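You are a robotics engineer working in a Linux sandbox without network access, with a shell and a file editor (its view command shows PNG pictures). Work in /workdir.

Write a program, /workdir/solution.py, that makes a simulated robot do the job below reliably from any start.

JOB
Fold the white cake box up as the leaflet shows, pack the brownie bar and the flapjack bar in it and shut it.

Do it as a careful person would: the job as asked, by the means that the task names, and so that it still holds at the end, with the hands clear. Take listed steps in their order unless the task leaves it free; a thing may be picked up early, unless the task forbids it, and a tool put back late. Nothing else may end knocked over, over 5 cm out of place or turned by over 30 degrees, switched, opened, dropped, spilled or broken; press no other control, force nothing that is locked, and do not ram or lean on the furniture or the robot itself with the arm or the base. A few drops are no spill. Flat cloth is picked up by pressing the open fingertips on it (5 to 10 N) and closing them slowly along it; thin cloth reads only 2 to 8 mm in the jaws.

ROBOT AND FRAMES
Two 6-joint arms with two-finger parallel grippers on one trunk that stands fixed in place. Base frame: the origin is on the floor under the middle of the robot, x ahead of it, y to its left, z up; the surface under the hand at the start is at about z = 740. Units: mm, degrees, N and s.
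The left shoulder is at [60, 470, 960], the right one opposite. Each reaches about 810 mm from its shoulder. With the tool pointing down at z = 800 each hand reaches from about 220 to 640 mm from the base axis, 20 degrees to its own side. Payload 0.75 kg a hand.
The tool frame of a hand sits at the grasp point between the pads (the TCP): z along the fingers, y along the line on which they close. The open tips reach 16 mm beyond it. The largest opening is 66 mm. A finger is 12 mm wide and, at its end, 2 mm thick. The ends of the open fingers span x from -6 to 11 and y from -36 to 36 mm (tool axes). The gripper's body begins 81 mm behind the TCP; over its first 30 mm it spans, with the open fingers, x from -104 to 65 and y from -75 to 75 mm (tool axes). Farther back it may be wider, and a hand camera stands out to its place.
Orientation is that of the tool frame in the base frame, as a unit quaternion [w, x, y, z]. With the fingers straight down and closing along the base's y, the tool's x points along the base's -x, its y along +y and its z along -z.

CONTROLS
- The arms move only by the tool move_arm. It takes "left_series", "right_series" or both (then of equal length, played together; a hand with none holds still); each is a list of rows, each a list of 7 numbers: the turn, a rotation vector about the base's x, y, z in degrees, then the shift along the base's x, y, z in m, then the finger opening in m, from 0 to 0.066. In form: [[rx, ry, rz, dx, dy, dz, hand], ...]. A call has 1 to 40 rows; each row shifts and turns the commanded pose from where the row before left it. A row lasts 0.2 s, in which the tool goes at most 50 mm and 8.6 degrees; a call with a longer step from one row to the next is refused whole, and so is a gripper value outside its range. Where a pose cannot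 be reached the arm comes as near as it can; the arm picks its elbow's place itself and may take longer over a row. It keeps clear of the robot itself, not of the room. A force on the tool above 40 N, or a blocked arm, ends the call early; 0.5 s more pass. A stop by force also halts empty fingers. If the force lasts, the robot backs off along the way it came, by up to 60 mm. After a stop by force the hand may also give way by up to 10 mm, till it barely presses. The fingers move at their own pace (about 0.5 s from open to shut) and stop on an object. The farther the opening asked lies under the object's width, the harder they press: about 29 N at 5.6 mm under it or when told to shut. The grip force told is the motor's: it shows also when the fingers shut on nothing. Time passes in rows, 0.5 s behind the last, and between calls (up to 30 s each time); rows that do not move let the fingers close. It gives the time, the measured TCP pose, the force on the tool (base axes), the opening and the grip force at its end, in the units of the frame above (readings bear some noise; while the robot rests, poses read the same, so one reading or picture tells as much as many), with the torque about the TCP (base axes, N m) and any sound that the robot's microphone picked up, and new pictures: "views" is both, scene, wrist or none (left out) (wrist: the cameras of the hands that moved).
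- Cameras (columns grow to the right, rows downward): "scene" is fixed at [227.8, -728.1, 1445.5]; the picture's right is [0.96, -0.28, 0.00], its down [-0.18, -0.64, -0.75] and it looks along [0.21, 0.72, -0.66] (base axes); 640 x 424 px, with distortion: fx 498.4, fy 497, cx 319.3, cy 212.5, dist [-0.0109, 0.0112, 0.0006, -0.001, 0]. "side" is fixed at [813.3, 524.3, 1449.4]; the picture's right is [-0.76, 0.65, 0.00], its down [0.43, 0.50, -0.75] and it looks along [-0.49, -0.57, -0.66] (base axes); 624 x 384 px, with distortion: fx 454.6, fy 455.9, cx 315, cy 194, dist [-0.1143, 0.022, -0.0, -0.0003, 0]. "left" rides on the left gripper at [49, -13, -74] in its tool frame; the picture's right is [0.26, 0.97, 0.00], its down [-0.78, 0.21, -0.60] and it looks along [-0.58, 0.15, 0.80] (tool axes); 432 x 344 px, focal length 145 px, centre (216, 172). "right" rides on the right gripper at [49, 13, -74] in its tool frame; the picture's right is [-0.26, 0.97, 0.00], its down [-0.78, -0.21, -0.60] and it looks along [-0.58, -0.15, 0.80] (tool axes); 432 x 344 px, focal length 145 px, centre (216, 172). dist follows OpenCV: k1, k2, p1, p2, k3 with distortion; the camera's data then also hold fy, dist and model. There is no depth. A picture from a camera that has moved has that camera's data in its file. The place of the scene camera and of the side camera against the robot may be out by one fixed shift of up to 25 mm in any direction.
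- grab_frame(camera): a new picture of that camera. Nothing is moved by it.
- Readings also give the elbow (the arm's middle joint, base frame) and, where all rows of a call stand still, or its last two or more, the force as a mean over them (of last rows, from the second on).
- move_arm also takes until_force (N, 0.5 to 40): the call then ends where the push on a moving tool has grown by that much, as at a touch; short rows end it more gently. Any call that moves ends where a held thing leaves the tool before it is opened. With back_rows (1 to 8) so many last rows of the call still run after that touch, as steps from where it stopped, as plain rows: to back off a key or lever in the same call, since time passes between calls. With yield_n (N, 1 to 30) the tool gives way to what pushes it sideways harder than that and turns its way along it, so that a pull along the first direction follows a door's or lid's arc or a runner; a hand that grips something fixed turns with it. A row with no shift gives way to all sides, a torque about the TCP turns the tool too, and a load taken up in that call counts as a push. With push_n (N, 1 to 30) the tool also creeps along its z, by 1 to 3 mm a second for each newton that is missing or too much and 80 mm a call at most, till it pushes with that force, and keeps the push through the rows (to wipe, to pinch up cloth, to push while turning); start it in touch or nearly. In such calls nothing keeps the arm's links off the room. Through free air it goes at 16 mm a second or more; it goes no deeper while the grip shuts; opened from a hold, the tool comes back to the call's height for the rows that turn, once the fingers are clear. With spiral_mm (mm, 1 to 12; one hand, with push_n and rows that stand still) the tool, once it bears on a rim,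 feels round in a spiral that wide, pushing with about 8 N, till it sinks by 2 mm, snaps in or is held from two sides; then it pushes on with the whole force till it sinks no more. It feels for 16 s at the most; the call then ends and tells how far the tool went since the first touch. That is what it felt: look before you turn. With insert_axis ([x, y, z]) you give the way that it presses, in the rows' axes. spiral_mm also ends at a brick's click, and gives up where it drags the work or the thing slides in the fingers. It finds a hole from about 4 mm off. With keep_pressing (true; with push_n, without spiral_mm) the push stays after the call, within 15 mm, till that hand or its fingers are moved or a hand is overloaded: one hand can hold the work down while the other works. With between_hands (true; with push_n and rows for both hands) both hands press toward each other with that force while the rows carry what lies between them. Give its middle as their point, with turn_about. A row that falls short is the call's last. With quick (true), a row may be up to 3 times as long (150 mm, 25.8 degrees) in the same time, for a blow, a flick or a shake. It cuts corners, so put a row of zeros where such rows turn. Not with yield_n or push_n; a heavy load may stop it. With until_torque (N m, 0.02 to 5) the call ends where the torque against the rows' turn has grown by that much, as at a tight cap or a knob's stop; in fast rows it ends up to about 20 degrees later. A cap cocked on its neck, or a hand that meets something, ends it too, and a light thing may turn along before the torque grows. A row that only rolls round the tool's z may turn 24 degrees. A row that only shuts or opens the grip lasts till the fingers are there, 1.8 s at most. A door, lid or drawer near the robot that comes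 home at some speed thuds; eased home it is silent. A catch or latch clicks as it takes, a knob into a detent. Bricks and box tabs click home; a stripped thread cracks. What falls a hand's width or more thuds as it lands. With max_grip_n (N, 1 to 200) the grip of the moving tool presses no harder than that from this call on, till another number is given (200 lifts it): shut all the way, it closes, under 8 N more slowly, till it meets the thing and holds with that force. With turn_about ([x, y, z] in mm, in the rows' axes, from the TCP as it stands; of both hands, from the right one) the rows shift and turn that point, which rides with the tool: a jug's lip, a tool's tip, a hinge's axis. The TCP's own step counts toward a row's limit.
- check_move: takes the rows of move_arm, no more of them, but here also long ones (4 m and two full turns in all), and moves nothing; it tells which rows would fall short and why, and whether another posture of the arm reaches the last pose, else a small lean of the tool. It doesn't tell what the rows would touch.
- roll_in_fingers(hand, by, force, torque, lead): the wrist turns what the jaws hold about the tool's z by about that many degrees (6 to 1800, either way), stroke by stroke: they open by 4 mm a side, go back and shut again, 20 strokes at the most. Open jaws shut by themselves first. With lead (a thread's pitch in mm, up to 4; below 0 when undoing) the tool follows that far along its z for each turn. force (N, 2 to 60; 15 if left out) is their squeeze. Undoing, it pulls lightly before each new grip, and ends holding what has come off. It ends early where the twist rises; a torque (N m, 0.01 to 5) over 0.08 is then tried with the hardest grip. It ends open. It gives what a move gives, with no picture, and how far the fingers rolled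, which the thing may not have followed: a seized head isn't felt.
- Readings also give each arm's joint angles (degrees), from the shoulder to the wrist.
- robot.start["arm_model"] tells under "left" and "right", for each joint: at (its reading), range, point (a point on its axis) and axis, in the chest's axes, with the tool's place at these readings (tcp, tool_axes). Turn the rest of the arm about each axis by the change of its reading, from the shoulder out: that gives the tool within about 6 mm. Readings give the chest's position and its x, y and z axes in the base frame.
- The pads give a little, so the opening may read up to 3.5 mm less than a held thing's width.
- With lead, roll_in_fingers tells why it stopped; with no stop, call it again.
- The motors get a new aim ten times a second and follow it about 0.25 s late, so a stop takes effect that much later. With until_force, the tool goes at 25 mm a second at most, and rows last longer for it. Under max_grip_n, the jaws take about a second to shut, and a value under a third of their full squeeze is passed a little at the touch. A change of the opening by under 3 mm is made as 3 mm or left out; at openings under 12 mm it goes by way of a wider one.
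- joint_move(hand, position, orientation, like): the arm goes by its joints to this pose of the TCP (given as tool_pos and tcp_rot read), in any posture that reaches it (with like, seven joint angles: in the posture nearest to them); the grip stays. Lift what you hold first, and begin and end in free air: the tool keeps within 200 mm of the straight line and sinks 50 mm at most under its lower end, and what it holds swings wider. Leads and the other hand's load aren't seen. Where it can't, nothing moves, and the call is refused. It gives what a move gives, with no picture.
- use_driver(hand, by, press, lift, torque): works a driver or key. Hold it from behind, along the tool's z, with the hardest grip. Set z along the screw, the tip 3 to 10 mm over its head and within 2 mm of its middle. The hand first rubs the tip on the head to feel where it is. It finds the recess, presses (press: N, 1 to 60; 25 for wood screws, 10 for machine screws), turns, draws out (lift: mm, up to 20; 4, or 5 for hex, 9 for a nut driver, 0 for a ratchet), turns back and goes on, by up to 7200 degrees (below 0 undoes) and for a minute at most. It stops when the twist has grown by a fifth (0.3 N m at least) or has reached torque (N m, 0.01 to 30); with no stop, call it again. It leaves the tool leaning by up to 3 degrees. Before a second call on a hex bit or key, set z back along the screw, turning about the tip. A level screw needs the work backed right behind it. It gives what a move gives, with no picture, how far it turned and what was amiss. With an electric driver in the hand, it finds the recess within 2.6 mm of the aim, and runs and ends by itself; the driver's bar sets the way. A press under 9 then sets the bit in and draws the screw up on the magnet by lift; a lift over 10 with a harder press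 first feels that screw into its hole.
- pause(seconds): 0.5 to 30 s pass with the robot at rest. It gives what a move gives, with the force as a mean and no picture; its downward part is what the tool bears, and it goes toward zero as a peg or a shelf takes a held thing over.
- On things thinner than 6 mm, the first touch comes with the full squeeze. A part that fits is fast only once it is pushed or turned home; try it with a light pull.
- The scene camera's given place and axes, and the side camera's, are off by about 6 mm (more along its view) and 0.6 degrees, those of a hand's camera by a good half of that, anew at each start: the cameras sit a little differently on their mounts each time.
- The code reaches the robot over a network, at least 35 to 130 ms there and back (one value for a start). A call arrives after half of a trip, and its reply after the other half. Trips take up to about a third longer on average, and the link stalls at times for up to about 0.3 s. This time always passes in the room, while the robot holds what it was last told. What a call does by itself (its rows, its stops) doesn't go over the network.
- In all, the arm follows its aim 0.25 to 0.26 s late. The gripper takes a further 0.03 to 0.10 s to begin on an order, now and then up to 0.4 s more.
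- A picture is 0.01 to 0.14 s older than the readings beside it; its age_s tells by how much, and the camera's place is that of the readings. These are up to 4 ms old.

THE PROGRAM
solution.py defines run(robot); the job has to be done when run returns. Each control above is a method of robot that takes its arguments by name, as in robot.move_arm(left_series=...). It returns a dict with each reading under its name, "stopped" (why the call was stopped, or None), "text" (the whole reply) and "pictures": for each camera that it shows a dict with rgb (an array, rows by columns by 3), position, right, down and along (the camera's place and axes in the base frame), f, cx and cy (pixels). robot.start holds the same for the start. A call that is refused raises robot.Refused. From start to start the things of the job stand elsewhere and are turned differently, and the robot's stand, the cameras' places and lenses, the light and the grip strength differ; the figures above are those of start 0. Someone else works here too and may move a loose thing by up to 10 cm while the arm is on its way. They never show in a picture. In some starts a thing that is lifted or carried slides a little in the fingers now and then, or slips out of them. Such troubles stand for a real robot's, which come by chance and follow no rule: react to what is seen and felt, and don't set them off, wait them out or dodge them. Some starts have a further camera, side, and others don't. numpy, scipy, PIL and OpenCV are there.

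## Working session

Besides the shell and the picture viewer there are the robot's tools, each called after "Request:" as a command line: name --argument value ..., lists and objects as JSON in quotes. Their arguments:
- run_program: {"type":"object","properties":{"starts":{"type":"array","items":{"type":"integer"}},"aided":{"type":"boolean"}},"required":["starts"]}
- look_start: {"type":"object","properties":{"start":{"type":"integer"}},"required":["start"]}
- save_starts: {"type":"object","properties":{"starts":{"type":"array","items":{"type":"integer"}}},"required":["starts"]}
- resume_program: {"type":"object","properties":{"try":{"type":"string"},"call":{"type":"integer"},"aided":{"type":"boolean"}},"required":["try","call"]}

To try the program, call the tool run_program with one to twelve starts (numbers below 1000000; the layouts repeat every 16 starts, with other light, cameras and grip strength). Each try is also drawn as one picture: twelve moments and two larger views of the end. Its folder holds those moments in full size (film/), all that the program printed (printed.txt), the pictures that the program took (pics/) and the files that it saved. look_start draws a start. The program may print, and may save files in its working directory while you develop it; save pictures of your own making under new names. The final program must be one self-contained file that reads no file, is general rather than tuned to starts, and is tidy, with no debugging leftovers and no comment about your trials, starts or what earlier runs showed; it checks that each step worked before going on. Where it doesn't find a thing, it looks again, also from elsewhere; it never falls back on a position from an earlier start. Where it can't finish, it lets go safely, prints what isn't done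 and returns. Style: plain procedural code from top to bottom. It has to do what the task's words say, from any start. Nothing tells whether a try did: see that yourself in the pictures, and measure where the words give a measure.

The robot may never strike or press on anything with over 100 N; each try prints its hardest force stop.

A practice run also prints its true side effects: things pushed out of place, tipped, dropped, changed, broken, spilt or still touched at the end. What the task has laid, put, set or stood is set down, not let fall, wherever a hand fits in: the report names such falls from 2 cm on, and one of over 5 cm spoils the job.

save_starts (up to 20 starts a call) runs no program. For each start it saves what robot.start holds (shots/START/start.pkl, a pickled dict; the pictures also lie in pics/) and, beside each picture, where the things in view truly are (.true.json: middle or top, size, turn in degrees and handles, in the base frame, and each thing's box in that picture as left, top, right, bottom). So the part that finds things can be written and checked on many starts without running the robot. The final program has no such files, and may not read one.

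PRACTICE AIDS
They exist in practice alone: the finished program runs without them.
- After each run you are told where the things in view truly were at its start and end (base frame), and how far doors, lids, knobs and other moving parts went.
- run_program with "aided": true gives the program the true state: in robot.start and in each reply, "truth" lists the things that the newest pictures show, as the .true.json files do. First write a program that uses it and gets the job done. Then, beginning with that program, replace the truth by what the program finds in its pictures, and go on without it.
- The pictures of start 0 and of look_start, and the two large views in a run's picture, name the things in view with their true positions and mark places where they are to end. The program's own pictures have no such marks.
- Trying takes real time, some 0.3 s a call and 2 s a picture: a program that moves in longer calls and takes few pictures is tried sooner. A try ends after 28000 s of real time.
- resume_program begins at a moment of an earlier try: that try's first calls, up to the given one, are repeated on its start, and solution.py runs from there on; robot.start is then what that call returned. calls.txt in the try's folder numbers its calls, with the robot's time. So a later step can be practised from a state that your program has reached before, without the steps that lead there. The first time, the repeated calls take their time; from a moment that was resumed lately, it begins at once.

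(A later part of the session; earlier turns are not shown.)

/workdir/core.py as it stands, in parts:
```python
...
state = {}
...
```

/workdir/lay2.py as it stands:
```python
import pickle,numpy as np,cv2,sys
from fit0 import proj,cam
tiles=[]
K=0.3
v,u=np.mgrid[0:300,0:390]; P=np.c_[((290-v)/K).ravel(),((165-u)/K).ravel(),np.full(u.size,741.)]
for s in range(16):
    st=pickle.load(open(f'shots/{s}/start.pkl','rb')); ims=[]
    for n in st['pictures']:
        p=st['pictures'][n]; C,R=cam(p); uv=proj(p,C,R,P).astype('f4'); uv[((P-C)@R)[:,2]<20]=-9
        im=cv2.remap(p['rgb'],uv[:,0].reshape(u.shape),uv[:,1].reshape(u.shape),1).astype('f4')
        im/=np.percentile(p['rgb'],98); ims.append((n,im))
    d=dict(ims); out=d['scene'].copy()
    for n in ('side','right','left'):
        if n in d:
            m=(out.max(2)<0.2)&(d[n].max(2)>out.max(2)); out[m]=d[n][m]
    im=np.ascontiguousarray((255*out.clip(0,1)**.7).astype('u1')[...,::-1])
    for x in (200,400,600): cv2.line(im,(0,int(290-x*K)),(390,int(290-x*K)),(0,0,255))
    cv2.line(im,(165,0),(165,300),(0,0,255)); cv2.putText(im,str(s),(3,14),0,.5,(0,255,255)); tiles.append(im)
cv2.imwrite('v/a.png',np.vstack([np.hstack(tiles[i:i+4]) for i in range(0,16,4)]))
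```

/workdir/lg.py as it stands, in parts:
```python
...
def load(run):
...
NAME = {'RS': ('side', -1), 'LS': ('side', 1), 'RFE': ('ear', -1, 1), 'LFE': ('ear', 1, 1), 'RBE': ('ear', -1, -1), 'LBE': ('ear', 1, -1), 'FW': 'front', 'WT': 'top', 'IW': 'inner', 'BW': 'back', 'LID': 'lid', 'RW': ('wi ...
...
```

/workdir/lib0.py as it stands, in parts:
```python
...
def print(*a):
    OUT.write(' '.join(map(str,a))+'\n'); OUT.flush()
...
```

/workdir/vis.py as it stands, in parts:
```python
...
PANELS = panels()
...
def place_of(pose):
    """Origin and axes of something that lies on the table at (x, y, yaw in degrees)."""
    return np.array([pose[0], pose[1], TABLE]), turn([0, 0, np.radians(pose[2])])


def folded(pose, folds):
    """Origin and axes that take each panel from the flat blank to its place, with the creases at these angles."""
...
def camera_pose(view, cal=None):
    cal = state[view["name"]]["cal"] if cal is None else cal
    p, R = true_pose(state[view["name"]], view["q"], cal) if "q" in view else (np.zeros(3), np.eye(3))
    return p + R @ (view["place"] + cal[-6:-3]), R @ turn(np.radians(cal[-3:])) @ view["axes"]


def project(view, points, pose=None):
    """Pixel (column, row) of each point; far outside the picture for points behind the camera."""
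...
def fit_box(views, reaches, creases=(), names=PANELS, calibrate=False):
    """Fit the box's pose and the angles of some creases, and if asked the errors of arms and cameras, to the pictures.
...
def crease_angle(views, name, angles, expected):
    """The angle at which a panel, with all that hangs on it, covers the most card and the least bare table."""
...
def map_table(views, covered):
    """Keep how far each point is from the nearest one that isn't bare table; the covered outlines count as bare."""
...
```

```bash
cd /workdir; cat shots/0/pics/000_scene.true.json 2>/dev/null | head -c 3000; ls shots/0 shots/0/pics; cat runs/060_start0/out.txt | cut -c1-170 | head -150
```

```text
{"time_s": 0.0, "things": [{"name": "white cake box", "centre": [415.0, -58.0, 741.0], "size": [163.0, 173.0, 3.0], "yaw": -161.0, "tilt": 0, "foot_top_z": [740.0, 743.0], "box": [256, 199, 372, 284]}, {"name": "brownie bar", "centre": [340.0, 301.0, 749.0], "size": [46.0, 100.0, 18.0], "yaw": -92.0, "tilt": 0, "foot_top_z": [740.0, 758.0], "box": [224, 133, 266, 153]}, {"name": "white cake box inside", "top": [415.0, -60.0, 743.0], "size": [136.0, 136.0], "yaw": -161.0}, {"name": "flapjack bar", "centre": [527.0, 154.0, 749.0], "size": [46.0, 100.0, 18.0], "yaw": -102.0, "tilt": 0, "foot_top_z": [740.0, 758.0], "box": [314, 155, 358, 174]}, {"name": "white cake box right side", "centre": [312.0, -94.0, 741.0], "moves": "turns", "axis": [-0.33, 0.95, 0.0], "pivot": [338.0, -85.0, 741.0], "now": -0.0, "shut_open": [90.0, 0.0], "box": [233, 230, 302, 296]}, {"name": "white cake box right back ear", "centre": [349.0, -200.0, 741.0], "handles": [[361.0, -220.0, 741.0]], "moves": "turns", "axis": [-0.95, -0.33, 0.0], "pivot": [339.0, -172.0, 741.0], "now": 0.0, "shut_open": [90.0, 0.0], "box":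 [278, 283, 319, 316]}, {"name": "white cake box back wall", "centre": [452.0, -165.0, 741.0], "moves": "turns", "axis": [-0.95, -0.33, 0.0], "pivot": [443.0, -140.0, 741.0], "now": -0.0, "shut_open": [90.0, 0.0], "box": [303, 247, 391, 304]}, {"name": "white cake box right front ear", "centre": [276.0, 13.0, 741.0], "handles": [[273.0, 36.0, 741.0]], "moves": "turns", "axis": [0.95, 0.33, 0.0], "pivot": [285.0, -15.0, 741.0], "now": -0.0, "shut_open": [90.0, 0.0], "box": [224, 214, 255, 240]}, {"name": "white cake box front wall", "centre": [378.0, 49.0, 741.0], "moves": "turns", "axis": [0.95, 0.33, 0.0], "pivot": [386.0, 23.0, 741.0], "now": -0.0, "shut_open": [90.0, 0.0], "box": [242, 186, 321, 230]}, {"name": "white cake box inner wall", "centre": [358.0, 105.0, 741.0], "handles": [[353.0, 122.0, 741.0]], "moves": "turns", "axis": [0.95, 0.33, 0.0], "pivot": [367.0, 80.0, 741.0], "now": -0.0, "shut_open": [90.0, 0.0], "box": [233, 175, 305, 213]}, {"name": "white cake box wall top", "centre": [368.0, 77.0, 741.0], "moves": "turns", "axis": [0.95, 0.33, 0.0], "pivot": [369.0, 74.0, 741.0], "now": -0.0, "shut_open": [90.0, 0.0], "box": [242, 186, 306, 214]}, {"name": "white cake box left side", "centre": [517.0, -23.0, 741.0], "moves": "turns", "axis": [0.33, -0.95, 0.0], "pivot": [492.0, -32.0, 741.0], "now": -0.0, "shut_open": [90.0, 0.0], "box": [323, 191, 393, 246]}, {"name": "white cake box right lid wing", "centre": [396.0, -303.0, 741.0], "handles": [[384.0, -320.0, 741.0]], "moves": "turns", "axis": [-0.33, 0.95, 0.0], "pivot": [414.0, -293.0, 741.0], "now": 0.0, "shut_open": [90.0, 0.0], "box": [318, 305, 380, 375]}, {"name": "white cake box left back ear", "centre": [553.0, -130.0, 741.0], "handles": [[551.0, -154.0, 741.0]], "moves": "turns", "axis": [-0.95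, -0.33, 0.0], "pivot": [545.0, -102.0, 741.0], "now": 0.0, "shut_open": [90.0, 0.0], "box": [shots/0:
pics
start.pkl

shots/0/pics:
000_left.json
000_left.png
000_left.true.json
000_right.json
000_right.png
000_right.true.json
000_scene.json
000_scene.png
000_scene.true.json
000_side.json
000_side.png
000_side.true.json
#11 calibrate dbox [5.8 0.6 0.1] 
    2.29 [202 183  71  79 183 179  74  95 137 159 126 122  80] [409.2 -58.6  18.9]
    left [-0.3 -0.2  0.2  2.2  0.5 -3.  -0.2  0.1  0.2 -1.6  3.2 -0.2 -1.8  0.6  1.9 -0.1 -0.   0.2] [-0.6 -0.2 -0.2  0.8]
    right [-0.5 -0.1 -0.4  2.5  2.8  4.9  0.4  0.5 -0.3  2.1 -2.3 -0.1 -4.7  0.5  1.7  0.1  0.4  0.3] [0.3 0.8 2.4 0.6]
#16 bar flapjack 0.70 [522. 154.  76.] [522. 154.  78.] (0, 0)
#19 gripped 44.40 4.80
#22 set down 44.20
#28 blank [-19.3 -41.5 -18.8] dbox [5.7 0.5 0.2] 
#38 slid L tip=[-15.5  16.2  10.9] miss=[ 0.2  2.  -1.1] F=[  6. -17. -10.] w=0 R tip=[ -87.  -203.    13.9] miss=[2.7 0.6 1.9] F=[  1.  -1. -10.] w=0 
#43 blank [-1.8 -1.9 -5.7] dbox [5.2 0.1 0.3] 
#53 slid L tip=[ 3.6 50.2 11. ] miss=[ 0.8  2.1 -1. ] F=[ 10. -17.  -9.] w=0 R tip=[ -17.2 -180.8   12.7] miss=[ 2.9 -0.1  0.7] F=[  1.  -1. -10.] w=0 
#58 blank [ 1.6  0.6 -3.6] dbox [5.6 0.6 0.4] 
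#68 slid L tip=[ 1.6 52.2 10.6] miss=[-2.8  2.3 -1.4] F=[ 11. -16. -10.] w=0 R tip=[ -10.3 -181.7   11.4] miss=[-0.6 -2.  -0.6] F=[ 10.   4. -10.] w=0 
#73 blank [ 1.7  1.  -2.6] dbox [5.7 0.  0.4] 
#92 calibrate dbox [5.  0.3 0.4] 
    2.73 [187 176  64  65 181 147  75  73  94  81 187 154  72 118 147 120 154 113 105  58 183] [ 389.  -101.3    2.6]
    left [-0.4 -0.4  0.1  2.3  0.6 -3.   0.1  0.2  0.2 -1.6  3.  -0.4 -1.9  0.6  2.3 -0.2 -0.   0.2] [ 0.1 -0.2  0.1  0.7]
    right [-0.5 -0.6 -0.5  2.5  2.9  4.8  0.1  0.9 -0.3  2.1 -2.1 -1.2 -4.5 -0.1  1.2 -0.   0.4  0.3] [-0.7  0.7  1.7  0.6]
STAGE cal 
CHECKPOINT cal 93
#96 pinned R tip=[-107.9  -55.4    1. ] miss=[-0.2 -0.4  0.3] F=[ 2.  3. 30.] w=66 
#97 edge R tip=[-105.4  -55.3    1. ] miss=[-0.1 -0.3  0.3] F=[-5. -5. 25.] w=59 
#98 tipped R tip=[-99.2 -55.1  19.2] miss=[-0.7 -0.1 -0.6] F=[-9. -7. 22.] w=52 dbox [5.  0.3 0.4] RS=41
#100 off R tip=[-109.   -51.7   71.8] miss=[-2.1  3.3  1.9] F=[10. 11. -6.] w=64 dbox [7.  1.3 0.4] RS=17
#103 located [177  69  80] [ 390.9 -100.3    2.6] RS=17 | true dbox [5.1 0.3 0.4] 
#107 pinned R tip=[107.4 -56.2   0.4] miss=[-0.3 -1.2 -0.2] F=[19. 12. 26.] w=64 
#108 edge R tip=[104.  -57.5   0.5] miss=[-1.3 -2.5 -0.2] F=[22. 13. 18.] w=59 
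#109 tipped R tip=[ 95.9 -58.1  19.6] miss=[-2.6 -3.1 -0.1] F=[10. 12. 18.] w=53 dbox [ 2.1 -0.7 -0.6] LS=44
#111 off R tip=[105.9 -57.5  69.3] miss=[-1.  -2.5 -0.7] F=[-14. -10.   1.] w=64 dbox [ 2.1 -1.7 -0.6] LS=17
#114 located [202  67  72] [ 388.  -102.4    1.9] RS=17 LS=16 | true dbox [5.  0.4 0.1] 
#119 touch L tip=[-1.7 34.9  6.5] miss=[-1.7 -0.1  4.5] F=[-11.  15.  11.] w=0 
#120 press L tip=[-1.4 34.7  6.3] miss=[0. 0. 0.] F=[  9. -15.  17.] w=0 
#123 located [183  20 141] [ 388.7 -103.8    1.9] RS=17 LS=16 | true dbox [5.3 0.8 0.1] 
#130 over R tip=[ -8.9 -51.   22.5] miss=[-1.   4.   0.1] F=[-8. -4. 10.] w=65 dbox [4.3 2.8 0.1] RS=156 RFE=-63 RBE=-63
#131 free R tip=[-82.9 -56.1  68.5] miss=[ 0.7 -1.1 -2.9] F=[ 8.  9. -8.] w=64 dbox [4.3 2.8 0.1] RS=92 RFE=-34 RBE=-34
#134 located [144   4  72] [ 388.4 -101.3    2.2] RS=92 LS=16 RFE=-30 RBE=-33 | true dbox [ 4.6  0.3 -0.2] 
#141 over R tip=[  8.4 -56.5  20.3] miss=[ 0.5 -1.5 -2.1] F=[ 5.  0. 12.] w=65 dbox [ 4.6  0.3 -0.2] LS=158 LFE=-70 LBE=-70
#142 free R tip=[ 83.1 -55.4  74.2] miss=[-0.5 -0.4  2.8] F=[-16. -11.   0.] w=64 dbox [ 4.6  0.3 -0.2] LS=94 LFE=-37 LBE=-37
#145 located [185   0  73] [ 387.1 -101.2    1.9] RS=92 LS=93 RFE=-30 LFE=-30 RBE=-33 LBE=-36 | true dbox [5.9 0.2 0.1] 
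STAGE sides RS=92 LS=94 RFE=-34 LFE=-37 RBE=-34 LBE=-37
CHECKPOINT sides 146
#152 touch L tip=[-0.2 99.   6.6] miss=[-0.2 -1.   4.6] F=[-6.  8.  8.] w=0 
#153 press L tip=[-0.5 99.4  6.1] miss=[0. 0. 0.] F=[ 10. -12.  15.] w=0 
#157 located [95 17 51] [387.1 -99.7   1.9] RS=92 LS=94 RFE=-30 LFE=-30 RBE=-33 LBE=-36 | true dbox [4.9 0.7 0.1] 
#159 square R tip=[ 68.1 -92.7  17.7] miss=[ 1.9 -0.9 -0.7] F=[ 1. -0. -9.] w=55 dbox [4.9 0.7 0.1] LS=92 LBE=85
#162 set R tip=[ 70.2 -53.6  15.3] miss=[-1.3 -2.   0.4] F=[-7. -5.  3.] w=27 dbox [3.9 1.7 0.1] LBE=148
#164 off R tip=[ 54.5 -56.3  74.3] miss=[-2.5 -3.1 -0.7] F=[-1.  0. -9.] w=65 dbox [2.9 1.7 0.1] LBE=88
#168 located [116  16  15] [385.6 -98.3   1.7] RS=92 LS=94 RFE=-30 LFE=-30 RBE=-33 LBE=88 | true dbox [4.4 0.3 0.3] 
#170 square R tip=[-67.2 -89.4  18.1] miss=[-1.1  2.3 -0.3] F=[-1. -3. -9.] w=55 dbox [ 4.4  2.3 -0.7] RS=85 RBE=88
#173 set R tip=[-68.4 -46.3  19.9] miss=[3.1 5.3 5. ] F=[-2. -2.  4.] w=26 dbox [5.4 2.3 0.3] RS=93 RBE=150
#175 off R tip=[-59.3 -51.8  76.5] miss=[-2.3  1.4  1.5] F=[ 0.  1. -9.] w=65 dbox [5.4 2.3 0.3] RS=91 RBE=89
CHECKPOINT back_ears 176
#177 dragged L tip=[  0.6 176.    6.3] miss=[-6.7  1.3  0.1] F=[ 8. -7.  6.] w=0 
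#183 located [191  60 190] [386.  -24.1   2.7] RS=92 LS=94 RFE=-30 LFE=-30 RBE=88 LBE=88 | true dbox [5.  0.1 0.3] 
#187 touch R tip=[  1.1 -22.4   5.9] miss=[1.1 2.6 3.9] F=[-7. -7.  9.] w=0 
#188 press R tip=[  1.5 -22.2   5.2] miss=[0. 0. 0.] F=[ 7.  8. 19.] w=0 
CHECKPOINT front_pose 188
#192 located [165  29   1] [387.2 -22.7   2.6] RS=92 LS=92 RFE=-30 LFE=-30 RBE=88 LBE=88 | true dbox [4.8 0.7 0.4] RBE=87
#194 square L tip=[65.  91.4 18.7] miss=[-1.2 -0.4  0.3] F=[-13.  12.   4.] w=55 dbox [ 4.8 -0.3 -0.6] LFE=88
#197 set L tip=[70.9 50.2 15. ] miss=[-0.6 -1.4  0.1] F=[-9. 10.  4.] w=27 dbox [ 3.8 -1.3  0.4] LFE=150
#199 off L tip=[56.3 52.7 75.4] miss=[-0.7 -0.5  0.4] F=[-1.  1. -8.] w=65 dbox [ 3.8 -1.3 -0.6] LS=89 LFE=89
#203 located [181  19   1] [386.3 -24.2   2.3] RS=81 LS=92 RFE=-30 LFE=88 RBE=88 LBE=88 | true dbox [ 4.7  0.2 -0.3] 
#205 square L tip=[-68.8  90.2  21.7] miss=[-2.7 -1.6  3.3] F=[-8. 12.  4.] w=55 dbox [4.7 0.2 0.7] RS=90 RFE=90
#208 set L tip=[-74.2  49.5  18.3] miss=[-2.7 -2.1  3.4] F=[-3.  8.  4.] w=27 dbox [ 4.7  0.2 -0.3] RS=89 RFE=154
#210 off L tip=[-60.   51.5  77.1] miss=[-3.  -1.7  2.1] F=[ 0. -1. -8.] w=65 dbox [ 4.7  0.2 -0.3] RFE=91
STAGE ears RS=89 LS=89 RFE=91 LFE=89 RBE=87 LBE=87
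CHECKPOINT ears 211
#214 located [144  29   1] [386.1 -24.7   2.4] RS=81 LS=92 RFE=88 LFE=88 RBE=88 LBE=88 | true dbox [ 4.9  0.7 -0.4] 
#220 pinned L tip=[ -0.2 173.1   1.3] miss=[-0.2  0.3  0.6] F=[  9. -10.  24.] w=62 
#221 edge L tip=[ -0.5 170.5   1.4] miss=[-0.5  0.2  0.6] F=[ 2.  1. 25.] w=55 
#222 tipped L tip=[ -0.6 165.   18.3] miss=[-0.6 -0.2  0.8] F=[-12.  20.  24.] w=53 dbox [ 4.9 -0.3 -0.4] LFE=92 WT=10 IW=29
#224 off L tip=[ -0.4 172.9  68.1] miss=[-0.4 -0.7 -0.8] F=[ 11. -18.  -4.] w=66 dbox [ 4.9 -0.3 -0.4] LFE=89 WT=0 IW=9
#227 located [143  12   1] [385.9 -24.7   2.3] RS=81 LS=92 RFE=88 LFE=88 RBE=88 LBE=88 | true dbox [ 5.1 -0.3 -0.3] 
#229 under L tip=[ -0.3 173.8  27.9] miss=[-0.3  5.4 -2.5] F=[-2.  4. -9.] w=52 dbox [ 5.1 -0.3 -0.3] FW=2 IW=11
#230 up L tip=[ -0.1 143.2  72. ] miss=[-0.1  5.9 -4.3] F=[-2.  6. -8.] w=52 dbox [ 5.1 -0.3 -0.3] FW=24 WT=10 IW=21
#231 up L tip=[  1.   64.6 107.5] miss=[1.  3.9 1.4] F=[-10.  13.   4.] w=52 dbox [ 5.1 -0.3 -0.3] FW=85 WT=7 IW=17
#233 free L tip=[ -0.8 194.9 106.1] miss=[-0.8  1.6 -2.2] F=[10. -8. -7.] w=52 dbox [ 5.1 -0.3 -0.3] FW=46 WT=1 IW=11
CHECKPOINT raised 233
#235 upright L tip=[ -0.3 114.5  74.6] miss=[-0.3  1.2 -0.1] F=[-9.  9.  6.] w=55 dbox [ 5.1 -0.3 -0.3] FW=81 WT=3 IW=12
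#236 roll L tip=[ 0.9 91.4 73.5] miss=[ 0.9  2.4 -1.5] F=[-10.  13.   5.] w=58 dbox [ 5.1 -0.3 -0.3] LFE=90 FW=90 WT=9 IW=20
#237 roll L tip=[ 1.2 77.6 64.8] miss=[ 1.2  2.6 -0.7] F=[-11.  15.   5.] w=60 dbox [ 5.1 -0.3 -0.3] WT=26 IW=27
#238 roll L tip=[ 1.9 70.3 55.2] miss=[1.9 1.8 1.2] F=[-11.  15.   5.] w=60 dbox [ 5.1 -0.3 -0.3] WT=47
#239 roll L tip=[ 1.8 67.2 43.8] miss=[1.8 1.2 2.8] F=[-11.  15.   4.] w=60 dbox [ 5.1 -0.3 -0.3] WT=67
#240 roll L tip=[ 1.7 67.4 30.5] miss=[ 1.7 -0.6  3.5] F=[-10.  15.   4.] w=52 dbox [ 5.1 -0.3 -0.3] WT=91 IW=26
#241 roll L tip=[ 1.2 71.3 22.7] miss=[ 1.2 -2.7  4.7] F=[-12.  16.   4.] w=52 dbox [ 5.1 -0.3 -0.3] WT=98 IW=34
#242 roll L tip=[-0.1 77.3 15.2] miss=[-0.1 -2.7  3.7] F=[-11.  16.   6.] w=52 dbox [ 5.1 -0.3 -0.3] RFE=90 IW=46
CHECKPOINT low 242
#246 pinch L tip=[-2.1 77.4 15.6] miss=[-2.1 -2.6  1.6] F=[-12.  15.   4.] w=22 dbox [ 5.1 -0.3 -0.3] FW=89 WT=95 IW=66
#250 pinch L tip=[-2.1 78.1 14.9] miss=[-2.1 -1.9  0.9] F=[ 10. -13.  -1.] w=21 dbox [ 5.1 -0.3 -0.3] WT=89 IW=74
#254 pinch L tip=[-3.3 79.4 13.3] miss=[-3.3 -0.6 -0.7] F=[-4.  6.  7.] w=19 dbox [ 5.1  0.7 -0.3] FW=90 WT=79 IW=88
#258 pinch L tip=[-1.4 83.7 13.5] miss=[-1.4  3.7 -0.5] F=[ 3. -5.  0.] w=8 dbox [ 5.1 -0.3 -0.3] WT=70 IW=111
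#260 eased L tip=[-1.4 83.8 13.6] miss=[-1.4  3.8 -0.4] F=[-8. 11. -1.] w=8 dbox [ 5.1 -0.3 -0.3] 
  TEXT 261 heard: click, click
#261 down L tip=[-3.4 84.3  3.1] miss=[-3.4  1.3 -1.9] F=[-1. -3. 24.] w=9 dbox [ 5.1 -0.3 -0.3] WT=81 IW=99
#264 open L tip=[-4.2 85.   3.7] miss=[-0.7  0.5  0.7] F=[-3.  5. -1.] w=30 dbox [ 5.1 -0.3 -0.3] IW=98
#267 press L tip=[-1.4 80.3 55.8] miss=[-1.4 -1.7  0.8] F=[ 11. -15.  28.] w=0 dbox [ 5.1 -0.3 -0.3] WT=90 IW=89
#268 off L tip=[ 1.1 82.7 67.4] miss=[ 1.1  0.7 -0.6] F=[-2.  2. -8.] w=0 dbox [ 5.1 -0.3 -0.3] 
#270 press L tip=[-46.   82.3  56.2] miss=[-1.   0.3  1.2] F=[ 4. -4. 26.] w=0 dbox [ 5.1 -0.3 -0.3] 
#271 off L tip=[-45.8  80.5  66.2] miss=[-0.8 -1.5 -1.8] F=[-1.  3. -8.] w=0 dbox [ 5.1 -0.3 -0.3] 
#273 press L tip=[45.  81.8 56. ] miss=[ 0.  -0.2  1. ] F=[  9. -10.  27.] w=0 dbox [ 5.1 -0.3 -0.3] 
#274 off L tip=[45.  81.2 70. ] miss=[-0.  -0.8  2. ] F=[ 1.  1. -7.] w=0 dbox [ 5.1 -0.3 -0.3] 
STAGE front RS=90 LS=90 RFE=90 LFE=90 RBE=87 LBE=87 FW=90 WT=90 IW=89
CHECKPOINT front 275
#282 front gripped 8.50
#284 shifted L tip=[-1.6 83.  30.1] miss=[-1.6 -0.4  0.1] F=[ 12. -12.  -8.] w=9 dbox [ 2. -1. -1.] 
#289 located [111  38  99] [388.  101.2  -0.9] RS=81 LS=92 RFE=88 LFE=88 RBE=88 LBE=88 FW=90 WT=90 IW=90 | true dbox [ 4.  -2.2 -0.1] 
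STAGE shifted RS=90 LS=90 RFE=90 LFE=90 RBE=87 LBE=87 FW=90 WT=90 IW=90
CHECKPOINT shifted 291
#297 pinned R tip=[-100.2 -245.7    1. ] miss=[-1.  -0.7  0.2] F=[ 4.  5. 27.] w=57 
#298 edge R tip=[ -96.6 -245.7    1. ] miss=[ 0.1 -0.7  0.1] F=[ 0. -4. 23.] w=50 
#299 tipped R tip=[ -90.8 -245.6   15.7] miss=[ 0.1 -0.6 -1.6] F=[-7. -8. 19.] w=41 dbox [ 4.  -2.2  0.9] RW=10
#301 off R tip=[-106.3 -241.5   71.6] miss=[-3.7  3.5  1.7] F=[11. 11. -5.] w=66 dbox [ 5.  -0.2  0.9] 
#304 located [117  53 156] [388.5 100.7  -0.4] RS=81 LS=92 RFE=88 LFE=88 RBE=88 LBE=88 FW=90 WT=90 IW=90 RW=11 | true dbox [4.5 0.3 0.4] 
#309 pinned R tip=[  99.4 -246.2    0.4] miss=[ 0.2 -1.2 -0.4] F=[13. 10. 29.] w=56 
#310 edge R tip=[  96.5 -246.3    0.9] miss=[-0.2 -1.3 -0.1] F=[15. 11. 19.] w=50 
#311 tipped R tip=[  89.7 -247.7   16.7] miss=[-1.1 -2.7 -0.5] F=[ 8.  9. 18.] w=44 dbox [ 4.5 -0.7 -0.6] LW=42
#313 off R tip=[ 102.3 -247.9   66.2] miss=[-0.3 -2.9 -3.8] F=[-11. -11.   2.] w=66 dbox [ 5.5 -1.7 -0.6] LW=18
#316 located [138  47  50] [390.5  99.2  -1.6] RS=81 LS=92 RFE=88 LFE=88 RBE=88 LBE=88 FW=90 WT=90 IW=90 RW=11 LW=16 | true dbox [ 3.5 -0.2  0.6] 
#320 pinned R tip=[  -0.6 -325.6    0.4] miss=[-0.6 -0.6 -0.4] F=[ 8.  5. 27.] w=56 
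#321 edge R tip=[  -1.5 -323.1    0.8] miss=[-1.5 -0.6 -0.1] F=[-3. -5. 19.] w=50 
#322 tipped R tip=[  -1.9 -318.    14.1] miss=[-1.9 -0.3 -1.6] F=[-4. -9. 20.] w=41 dbox [3.5 0.8 0.6] LF=9
#324 off R tip=[  -1.8 -327.6   67.9] miss=[-1.8  1.2 -1. ] F=[10. 11. -5.] w=66 dbox [3.5 2.8 0.6] 
#327 located [132  54  51] [389.2 101.6  -1.4] RS=81 LS=92 RFE=88 LFE=88 RBE=88 LBE=88 FW=90 WT=90 IW=90 RW=11 LW=16 LF=10 | true dbox [4.8 0.4 0.4] 
STAGE loose RS=90 LS=90 RFE=90 LFE=90 RBE=87 LBE=87 FW=90 WT=90 IW=90 RW=10 LW=18 LF=9
CHECKPOINT loose 328
#331 touch L tip=[ 2.4 -2.6  6.3] miss=[ 2.4 -2.6  4.3] F=[-8. 10. 12.] w=0 
#332 press L tip=[ 2.6 -2.8  5.9] miss=[0. 0. 0.] F=[ 4. -4. 20.] w=0 
#334 under R tip=[   0.4 -324.6   15.4] miss=[ 0.4 -0.7  0.2] F=[-8. -4.  7.] w=40 dbox [ 6.8 -1.6  0.4] 
#335 up R tip=[  -2.4 -279.6  132.5] miss=[-2.4 -0.6 -0.6] F=[  1.  -1. -11.] w=40 dbox [ 6.8 -1.6  0.4] BW=19 LID=13 LF=13
#336 up R tip=[  -3.1 -133.5  245.3] miss=[-3.1 -3.4  0.9] F=[-10. -11.  -3.] w=40 dbox [ 5.8 -1.6  0.4] BW=65
#337 up R tip=[ -2.4 -13.9 245.8] miss=[-2.4 -5.9  3.3] F=[-13. -18.  -3.] w=40 dbox [ 5.8 -1.6  0.4] RBE=90 LBE=90 BW=90 LID=17
#338 laid R tip=[  -1.6 -331.3   54.5] miss=[-1.6 -2.6 -0.3] F=[-2.  0.  5.] w=40 dbox [ 5.8 -1.6  0.4] RBE=89 LBE=88 BW=15 LID=-0 LF=11
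#341 laid R tip=[   2.9 -331.1    7.1] miss=[ 2.9 -1.2  0.5] F=[-5. -1.  7.] w=16 dbox [ 5.8 -1.6 -0.6] BW=2
#344 tray L tip=[-4.  31.5 83.2] miss=[-0.2  1.3 -2.9] F=[11. -9. -8.] w=0 dbox [ 5.8 -1.6  0.4] 
#347 touch L tip=[   1.9 -187.2    6.7] miss=[ 1.9 -2.2  4.7] F=[-11.  17.   9.] w=0 
#348 press L tip=[   2.4 -187.3    5.7] miss=[0. 0. 0.] F=[ 13. -19.  20.] w=0 
#349 free R tip=[  -1.7 -361.6   63.5] miss=[-1.7 -0.7 -0.7] F=[10.  3. -9.] w=40 dbox [ 6.8 -1.6 -0.6] tilt 2 
STAGE laid RS=90 LS=90 RFE=90 LFE=90 RBE=89 LBE=88 FW=90 WT=90 IW=90 BW=2 RW=10 LW=18 LF=11
CHECKPOINT laid 350
#357 over R tip=[ -11.5 -269.1   17.8] miss=[ 0.5 -1.1 -3.3] F=[-5. -3.  7.] w=66 dbox [ 5.8 -0.6 -0.6] tilt 2 RW=158
#358 free R tip=[ -77.5 -269.2   63.2] miss=[ 1.7 -1.2  0.1] F=[ 8. 10. -7.] w=66 dbox [ 5.8 -0.6 -0.6] tilt 2 RW=94
#365 over R tip=[   6.7 -268.7   12.4] miss=[-5.3 -0.7 -8.7] F=[2. 0. 5.] w=66 dbox [ 6.8 -0.6 -0.6] tilt 2 LW=169
#366 free R tip=[  78.5 -270.4   61.9] miss=[-0.7 -2.4 -1.3] F=[-14. -11.   1.] w=66 dbox [ 6.8 -0.6 -0.6] tilt 2 LW=101
#373 over R tip=[  -1.4 -275.6   40.6] miss=[-1.4  3.3 -1.2] F=[-6. -5.  4.] w=26 dbox [ 5.8 -0.6 -0.6] tilt 2 LF=120
#374 free R tip=[  -0.9 -326.8   67.1] miss=[-0.9  0.9  0.1] F=[ 9.  5. -9.] w=26 dbox [ 5.8 -0.6 -0.6] tilt 2 LF=70
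STAGE flaps RS=90 LS=90 RFE=90 LFE=90 RBE=89 LBE=88 FW=90 WT=90 IW=90 BW=2 RW=94 LW=101 LF=70
CHECKPOINT flaps 375
#383 front gripped 8.50
#384 lid L tip=[-0.9 92.4 23.5] miss=[-0.9  0.1 -1.6] F=[13. -8. -7.] w=8 dbox [ 6.8  6.4 -0.6] tilt 19 IW=91
#386 under R tip=[   0.6 -270.6    7.3] miss=[ 0.6  4.4 -0.7] F=[-6. -5.  5.] w=0 dbox [9.8 0.4 0.4] tilt 1 BW=17 LID=2
```

```bash
cd /workdir; python3 lay2.py && python3 - <<'E'
import json,glob
for s in range(16):
    T={}
    for f in sorted(glob.glob(f'shots/{s}/pics/*.true.json')):
        for t in json.load(open(f))['things']: T[t['name']]=t
    o=[f"{n.split()[0] if 'bar' in n else 'box'}=({t['centre'][0]:.0f},{t['centre'][1]:.0f},{(t['yaw']+360)%360-180 if 'box' in n else t['yaw']%180:.0f})" for n,t in T.items() if n in('white cake box','brownie bar','flapjack bar')]
    print(s,*o,[ (n,t['centre'][:2],t.get('size'),t.get('yaw')) for n,t in T.items() if 'cake' not in n and 'bar' not in n], 'side' if glob.glob(f'shots/{s}/pics/*side.png') else '')
E
```

```text
0 box=(415,-58,19) brownie=(340,301,88) flapjack=(527,154,78) [] side
1 box=(371,-75,26) brownie=(486,333,47) flapjack=(413,185,79) [] side
2 box=(419,-128,23) brownie=(305,115,72) flapjack=(523,226,2) [] side
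3 box=(361,-89,17) brownie=(331,212,78) flapjack=(466,150,61) [] side
4 box=(449,-41,-30) brownie=(270,239,60) flapjack=(476,199,111) [] side
5 box=(409,-111,5) brownie=(314,228,164) flapjack=(477,253,139) [('leaflet', [680.0, -38.0], [420.0, 193.0, 265.0], -82.0)] side
6 box=(420,-283,-39) brownie=(363,2,92) flapjack=(526,-28,71) [('leaflet', [505.0, -550.0], [420.0, 193.0, 265.0], -132.0)] side
7 box=(342,-123,28) brownie=(281,208,102) flapjack=(452,204,167) [] side
8 box=(388,-192,15) brownie=(341,130,17) flapjack=(462,174,159) [] side
9 box=(292,-20,29) brownie=(293,217,57) flapjack=(421,198,5) [] side
10 box=(425,-81,-4) brownie=(322,174,171) flapjack=(457,212,124) [] side
11 box=(358,-59,-22) brownie=(312,265,131) flapjack=(596,224,161) [] side
12 box=(343,-166,-20) brownie=(322,100,171) flapjack=(525,177,114) [] side
13 box=(364,-102,-24) brownie=(355,180,138) flapjack=(493,163,89) [] side
14 box=(395,-107,-20) brownie=(366,159,84) flapjack=(521,205,122) [] side
15 box=(448,-91,2) brownie=(321,173,171) flapjack=(585,151,150) [] side
```

View /workdir/v/a.png

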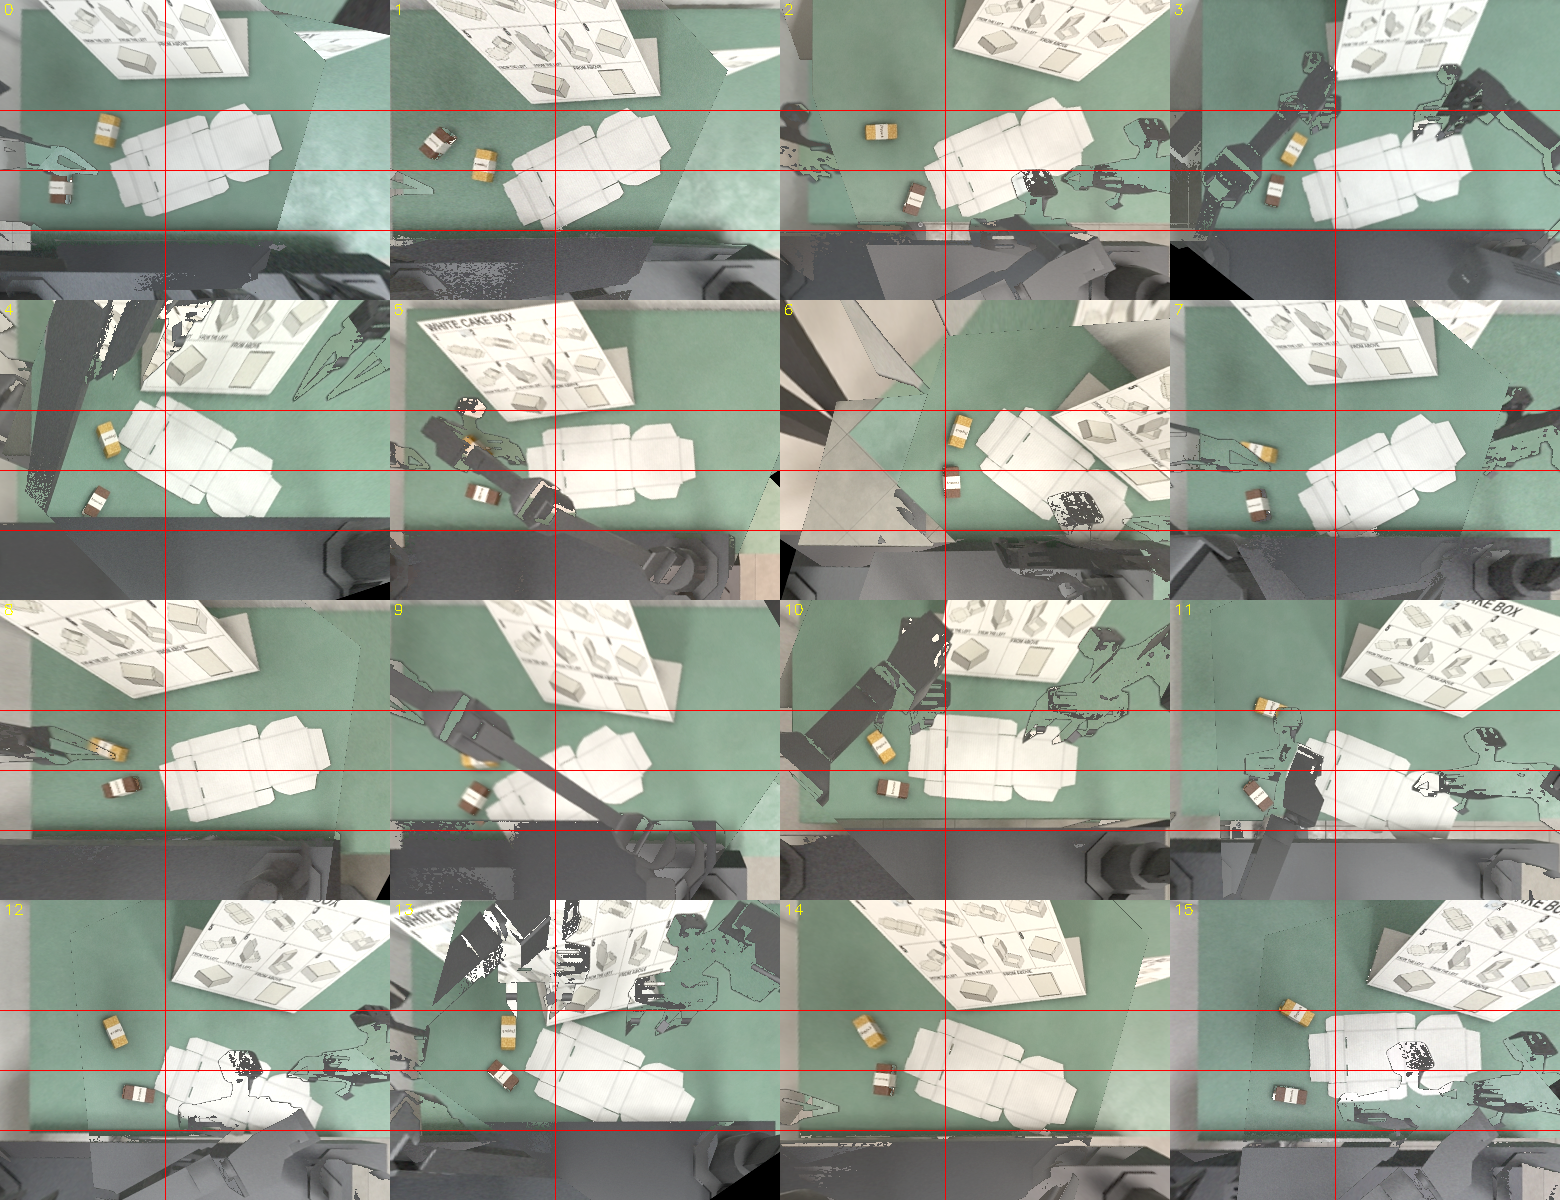

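```bash
cd /workdir; cat > t6.py <<'E'
exec(open('lg.py').read())
import time
RANGE={'RS':(0,130),'LS':(0,130),'RFE':(-45,120),'LFE':(-45,120),'RBE':(-45,120),'LBE':(-45,120),'FW':(0,100),'BW':(0,100),'RW':(0,130),'LW':(0,130),'LF':(0,130),'LID':(0,100)}
def groups(V):
    for (n,c),v in V.items():
        if c=='scene' and (n+1,'left') in V and (n+2,'right') in V and n>90: yield n,[v,V[n+1,'left'],V[n+2,'right']]
def prep(V):
    vs=[v for (n,c),v in V.items() if n<14]
    box=[v for v in vs if 'box' in v][0]['box']
    cov=[o+PANELS[n][2]@A.T for n,(o,A) in folded(box,{}).items()]
    for b in ('brownie bar','flapjack bar'):
        T=[v['truth'][b] for v in vs if b in v['truth']][0]; o,A=place_of((*T['centre'][:2],T['yaw'])); cov.append(o+np.array([(-23,-50,0),(23,-50,0),(23,50,0),(-23,50,0)])@A.T)
    map_table(vs,cov)
if __name__=='__main__':
  for run in sys.argv[1:]:
    V=load(run); prep(V); ang={}
    for n,vs in groups(V):
        for v in vs: ang.update(v['ang'])
        state['folds']={NAME[s]:a for s,a in ang.items()}; state['box']=vs[0]['est'].copy(); fit_box(vs,(14,8,4,3)); out=[]
        for s,(a,b) in RANGE.items():
            if abs(ang[s])<3 and not(s in('RW','RS','BW')): continue
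            e=crease_angle(vs,NAME[s],np.arange(a,b,5),(a+b)/2)
            out.append(f"{s} {ang[s]:.0f}"+(f">{e}" if abs(e-ang[s])>7 else ''))
        print(n,' | '.join(out))
E
time python3 t6.py 062_start1
```

```text
Traceback (most recent call last):
  File "/workdir/t6.py", line 21, in <module>
    if abs(ang[s])<3 and not(s in('RW','RS','BW')): continue
           ~~~^^^
KeyError: 'RFE'

real	0m4.625s
user	0m3.506s
sys	0m1.171s
```

```bash
cd /workdir; sed -i 's/V=load(run); prep(V); ang={}/V=load(run); prep(V); ang={s:0 for s in NAME}/' t6.py; time python3 t6.py 062_start1
```

```text
95 RS 17 | LS 18 | BW 0 | RW 0
104 RS 17 | LS 18 | BW 0 | RW 0
115 RS 92 | LS 18 | RFE -31>35 | RBE -31 | BW 0 | RW 0
126 RS 92 | LS 93 | RFE -31 | LFE -36 | RBE -31 | LBE -36 | BW 0 | RW 0
138 RS 92 | LS 93 | RFE -31 | LFE -36 | RBE -31 | LBE -36 | BW -0 | RW 0
149 RS 92 | LS 92 | RFE -31 | LFE -36 | RBE -31 | LBE -36>35 | BW -0 | RW 0
164 RS 92 | LS 92 | RFE -32 | LFE -36 | RBE 88>35 | LBE 86>35 | BW -0 | RW 0
173 RS 90 | LS 92 | RFE -31 | LFE -36 | RBE 88>40 | LBE 86 | BW 0 | RW 0
184 RS 90 | LS 90 | RFE -31 | LFE 89>35 | RBE 88>40 | LBE 86 | BW 0 | RW 0
195 RS 90 | LS 90 | RFE 89>40 | LFE 88>40 | RBE 85>40 | LBE 86 | BW 0 | RW 0
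205 RS 90 | LS 91 | RFE 89>35 | LFE 89>35 | RBE 85>40 | LBE 86 | BW 0 | RW 0
215 RS 88 | LS 91 | RFE 88>35 | LFE 89>35 | RBE 85>40 | LBE 86 | BW 0 | RW 0
289 RS 91 | LS 91 | RFE 87>60 | LFE 88>80 | RBE 85>35 | LBE 86>0 | FW 23>90 | BW -0 | RW 0
305 RS 91 | LS 91 | RFE 87>35 | LFE 88>35 | RBE 85>35 | LBE 86>25 | FW 23>50 | BW -0 | RW 0>30
315 RS 91 | LS 91 | RFE 87>35 | LFE 88>45 | RBE 85>35 | LBE 86>40 | FW 23 | BW -0 | RW 18
326 RS 91 | LS 91 | RFE 87>35 | LFE 88>35 | RBE 85>35 | LBE 86>5 | FW 23>45 | BW -0 | RW 18>40 | LW 14>40
337 RS 91 | LS 91 | RFE 87>35 | LFE 88>35 | RBE 85>35 | LBE 86>25 | FW 23>40 | BW -0 | RW 18>30 | LW 28>50
347 RS 91 | LS 91 | RFE 87>35 | LFE 88>35 | RBE 85>35 | LBE 86>75 | FW 23 | BW -0 | RW 18 | LW 28
357 RS 91 | LS 91 | RFE 87>35 | LFE 88>35 | RBE 85>35 | LBE 86>75 | FW 24 | BW -0 | RW 18 | LW 28
369 RS 91 | LS 91 | RFE 87>35 | LFE 88>35 | RBE 85>35 | LBE 86 | FW 24 | BW -0 | RW 18 | LW 28
379 RS 91 | LS 91 | RFE 87>35 | LFE 88>40 | RBE 85>35 | LBE 86>35 | FW 24>85 | BW -0 | RW 18>45 | LW 28>65
393 RS 91 | LS 91 | RFE 87>35 | LFE 88>35 | RBE 85>35 | LBE 86>75 | FW 24 | BW -0 | RW 18 | LW 28
real	0m13.869s
user	0m13.068s
sys	0m0.944s
```

```bash
cd /workdir; cat > t7.py <<'E'
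exec(open('lg.py').read())
def crop(v,c,r=170,size=300):
    o,B=place_of(v['est']); p=project(v,(o+B@c)[None])[0]; d=np.linalg.norm(camera_pose(v)[0]-(o+B@c)); h=min(r*v['f']/d,172)
    M=np.array([[size/2/h,0,size/2-p[0]*size/2/h],[0,size/2/h,size/2-p[1]*size/2/h]])
    im=cv2.warpAffine(v['rgb'],M,(size,size),flags=cv2.INTER_CUBIC); w=np.percentile(v['rgb'],99)
    return (255*((im/w-.3)/.7).clip(0,1)).astype('u1')[...,::-1].copy()
rows=[]
for run,ns in (('060_start0',[(164,'scene'),(164,'right'),(181,'scene'),(182,'left'),(183,'right')]),('060_start0',[(199,'scene'),(199,'left'),(210,'scene'),(210,'left'),(214,'right')]),('060_start2',None)):
    V=load(run)
    if ns is None:
        n=[n for (n,c),v in V.items() if c=='left' and v['ang'].get('RFE',0)>80 and v['ang'].get('LFE',0)>80]; m=[n for (n,c),v in V.items() if c=='right' and v['ang'].get('LBE',0)>80 and v['ang'].get('LBE',0)<95]
        ns=[(m[1],'scene'),(m[1],'right'),(n[1],'scene'),(n[1],'left'),(m[4],'right')]
    row=[]
    for k in ns:
        if k not in V: k=min((q for q in V if q[1]==k[1]),key=lambda q:abs(q[0]-k[0]))
        im=crop(V[k],np.array([0,0,20.])); cv2.putText(im,str(k),(3,14),0,.5,(0,255,255)); row.append(im)
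    rows.append(np.hstack(row))
cv2.imwrite('v/a.png',np.vstack(rows))
E
python3 t7.py
```

```text
(no output)
```

View /workdir/v/a.png

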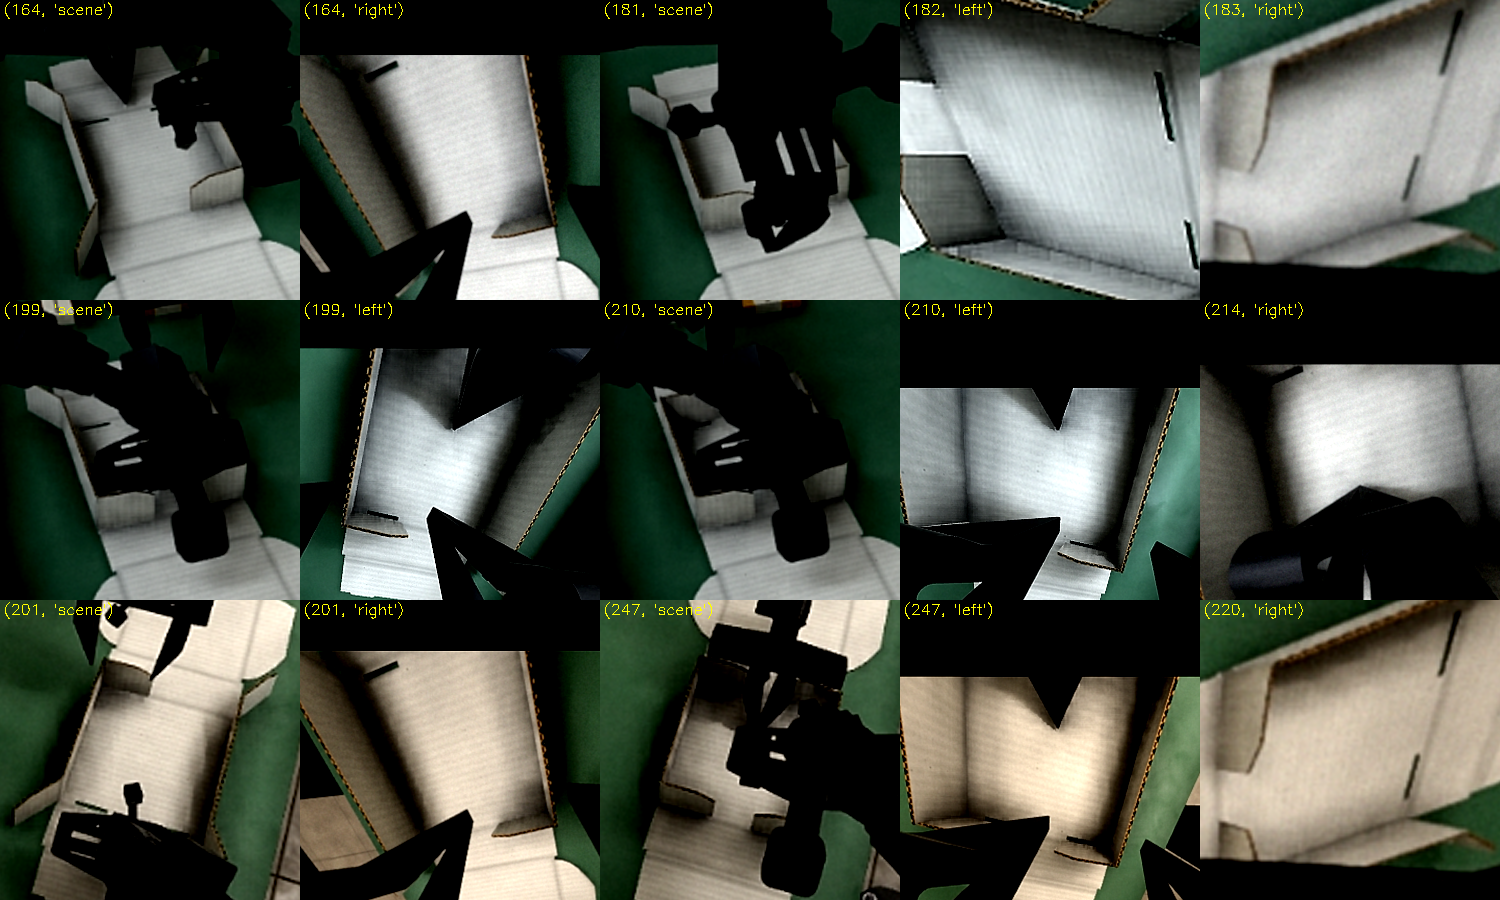

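```bash
cd /workdir; cat > t8.py <<'E'
exec(open('t7.py').read().split('rows=[]')[0])
def cutmap(v):
    rgb=cv2.GaussianBlur(v['rgb'],(0,0),0.7); white=np.median(rgb[v['card']],0) if v['card'].any() else np.ones(3)*200
    n=rgb/white; b=n[...,0]-n[...,2]
    b=cv2.morphologyEx(np.maximum(b,0),cv2.MORPH_TOPHAT,np.ones((9,9)))
    return np.clip((b-0.03)/0.07,0,1)
rows=[]
for run,ns in (('060_start0',[(164,'scene'),(164,'right'),(181,'scene'),(182,'left'),(183,'right')]),('060_start0',[(199,'scene'),(199,'left'),(210,'scene'),(210,'left'),(214,'right')]),('060_start2',[(201,'scene'),(201,'right'),(247,'scene'),(247,'left'),(220,'right')])):
    V=load(run); row=[]
    for k in ns:
        v=V[k]; c=cutmap(v); v['rgb']=v['rgb']*.6+c[...,None]*[255,0,-100]; v['rgb']=v['rgb'].astype('f4').clip(0,255)
        o,B=place_of(v['est']); c=np.array([0,0,20.]); p=project(v,(o+B@c)[None])[0]; d=np.linalg.norm(camera_pose(v)[0]-(o+B@c)); h=min(170*v['f']/d,172); size=300
        M=np.array([[size/2/h,0,size/2-p[0]*size/2/h],[0,size/2/h,size/2-p[1]*size/2/h]])
        row.append(cv2.warpAffine(v['rgb'],M,(size,size)).astype('u1')[...,::-1])
    rows.append(np.hstack(row))
cv2.imwrite('v/a.png',np.vstack(rows))
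E
python3 t8.py
```

```text
(no output)
```

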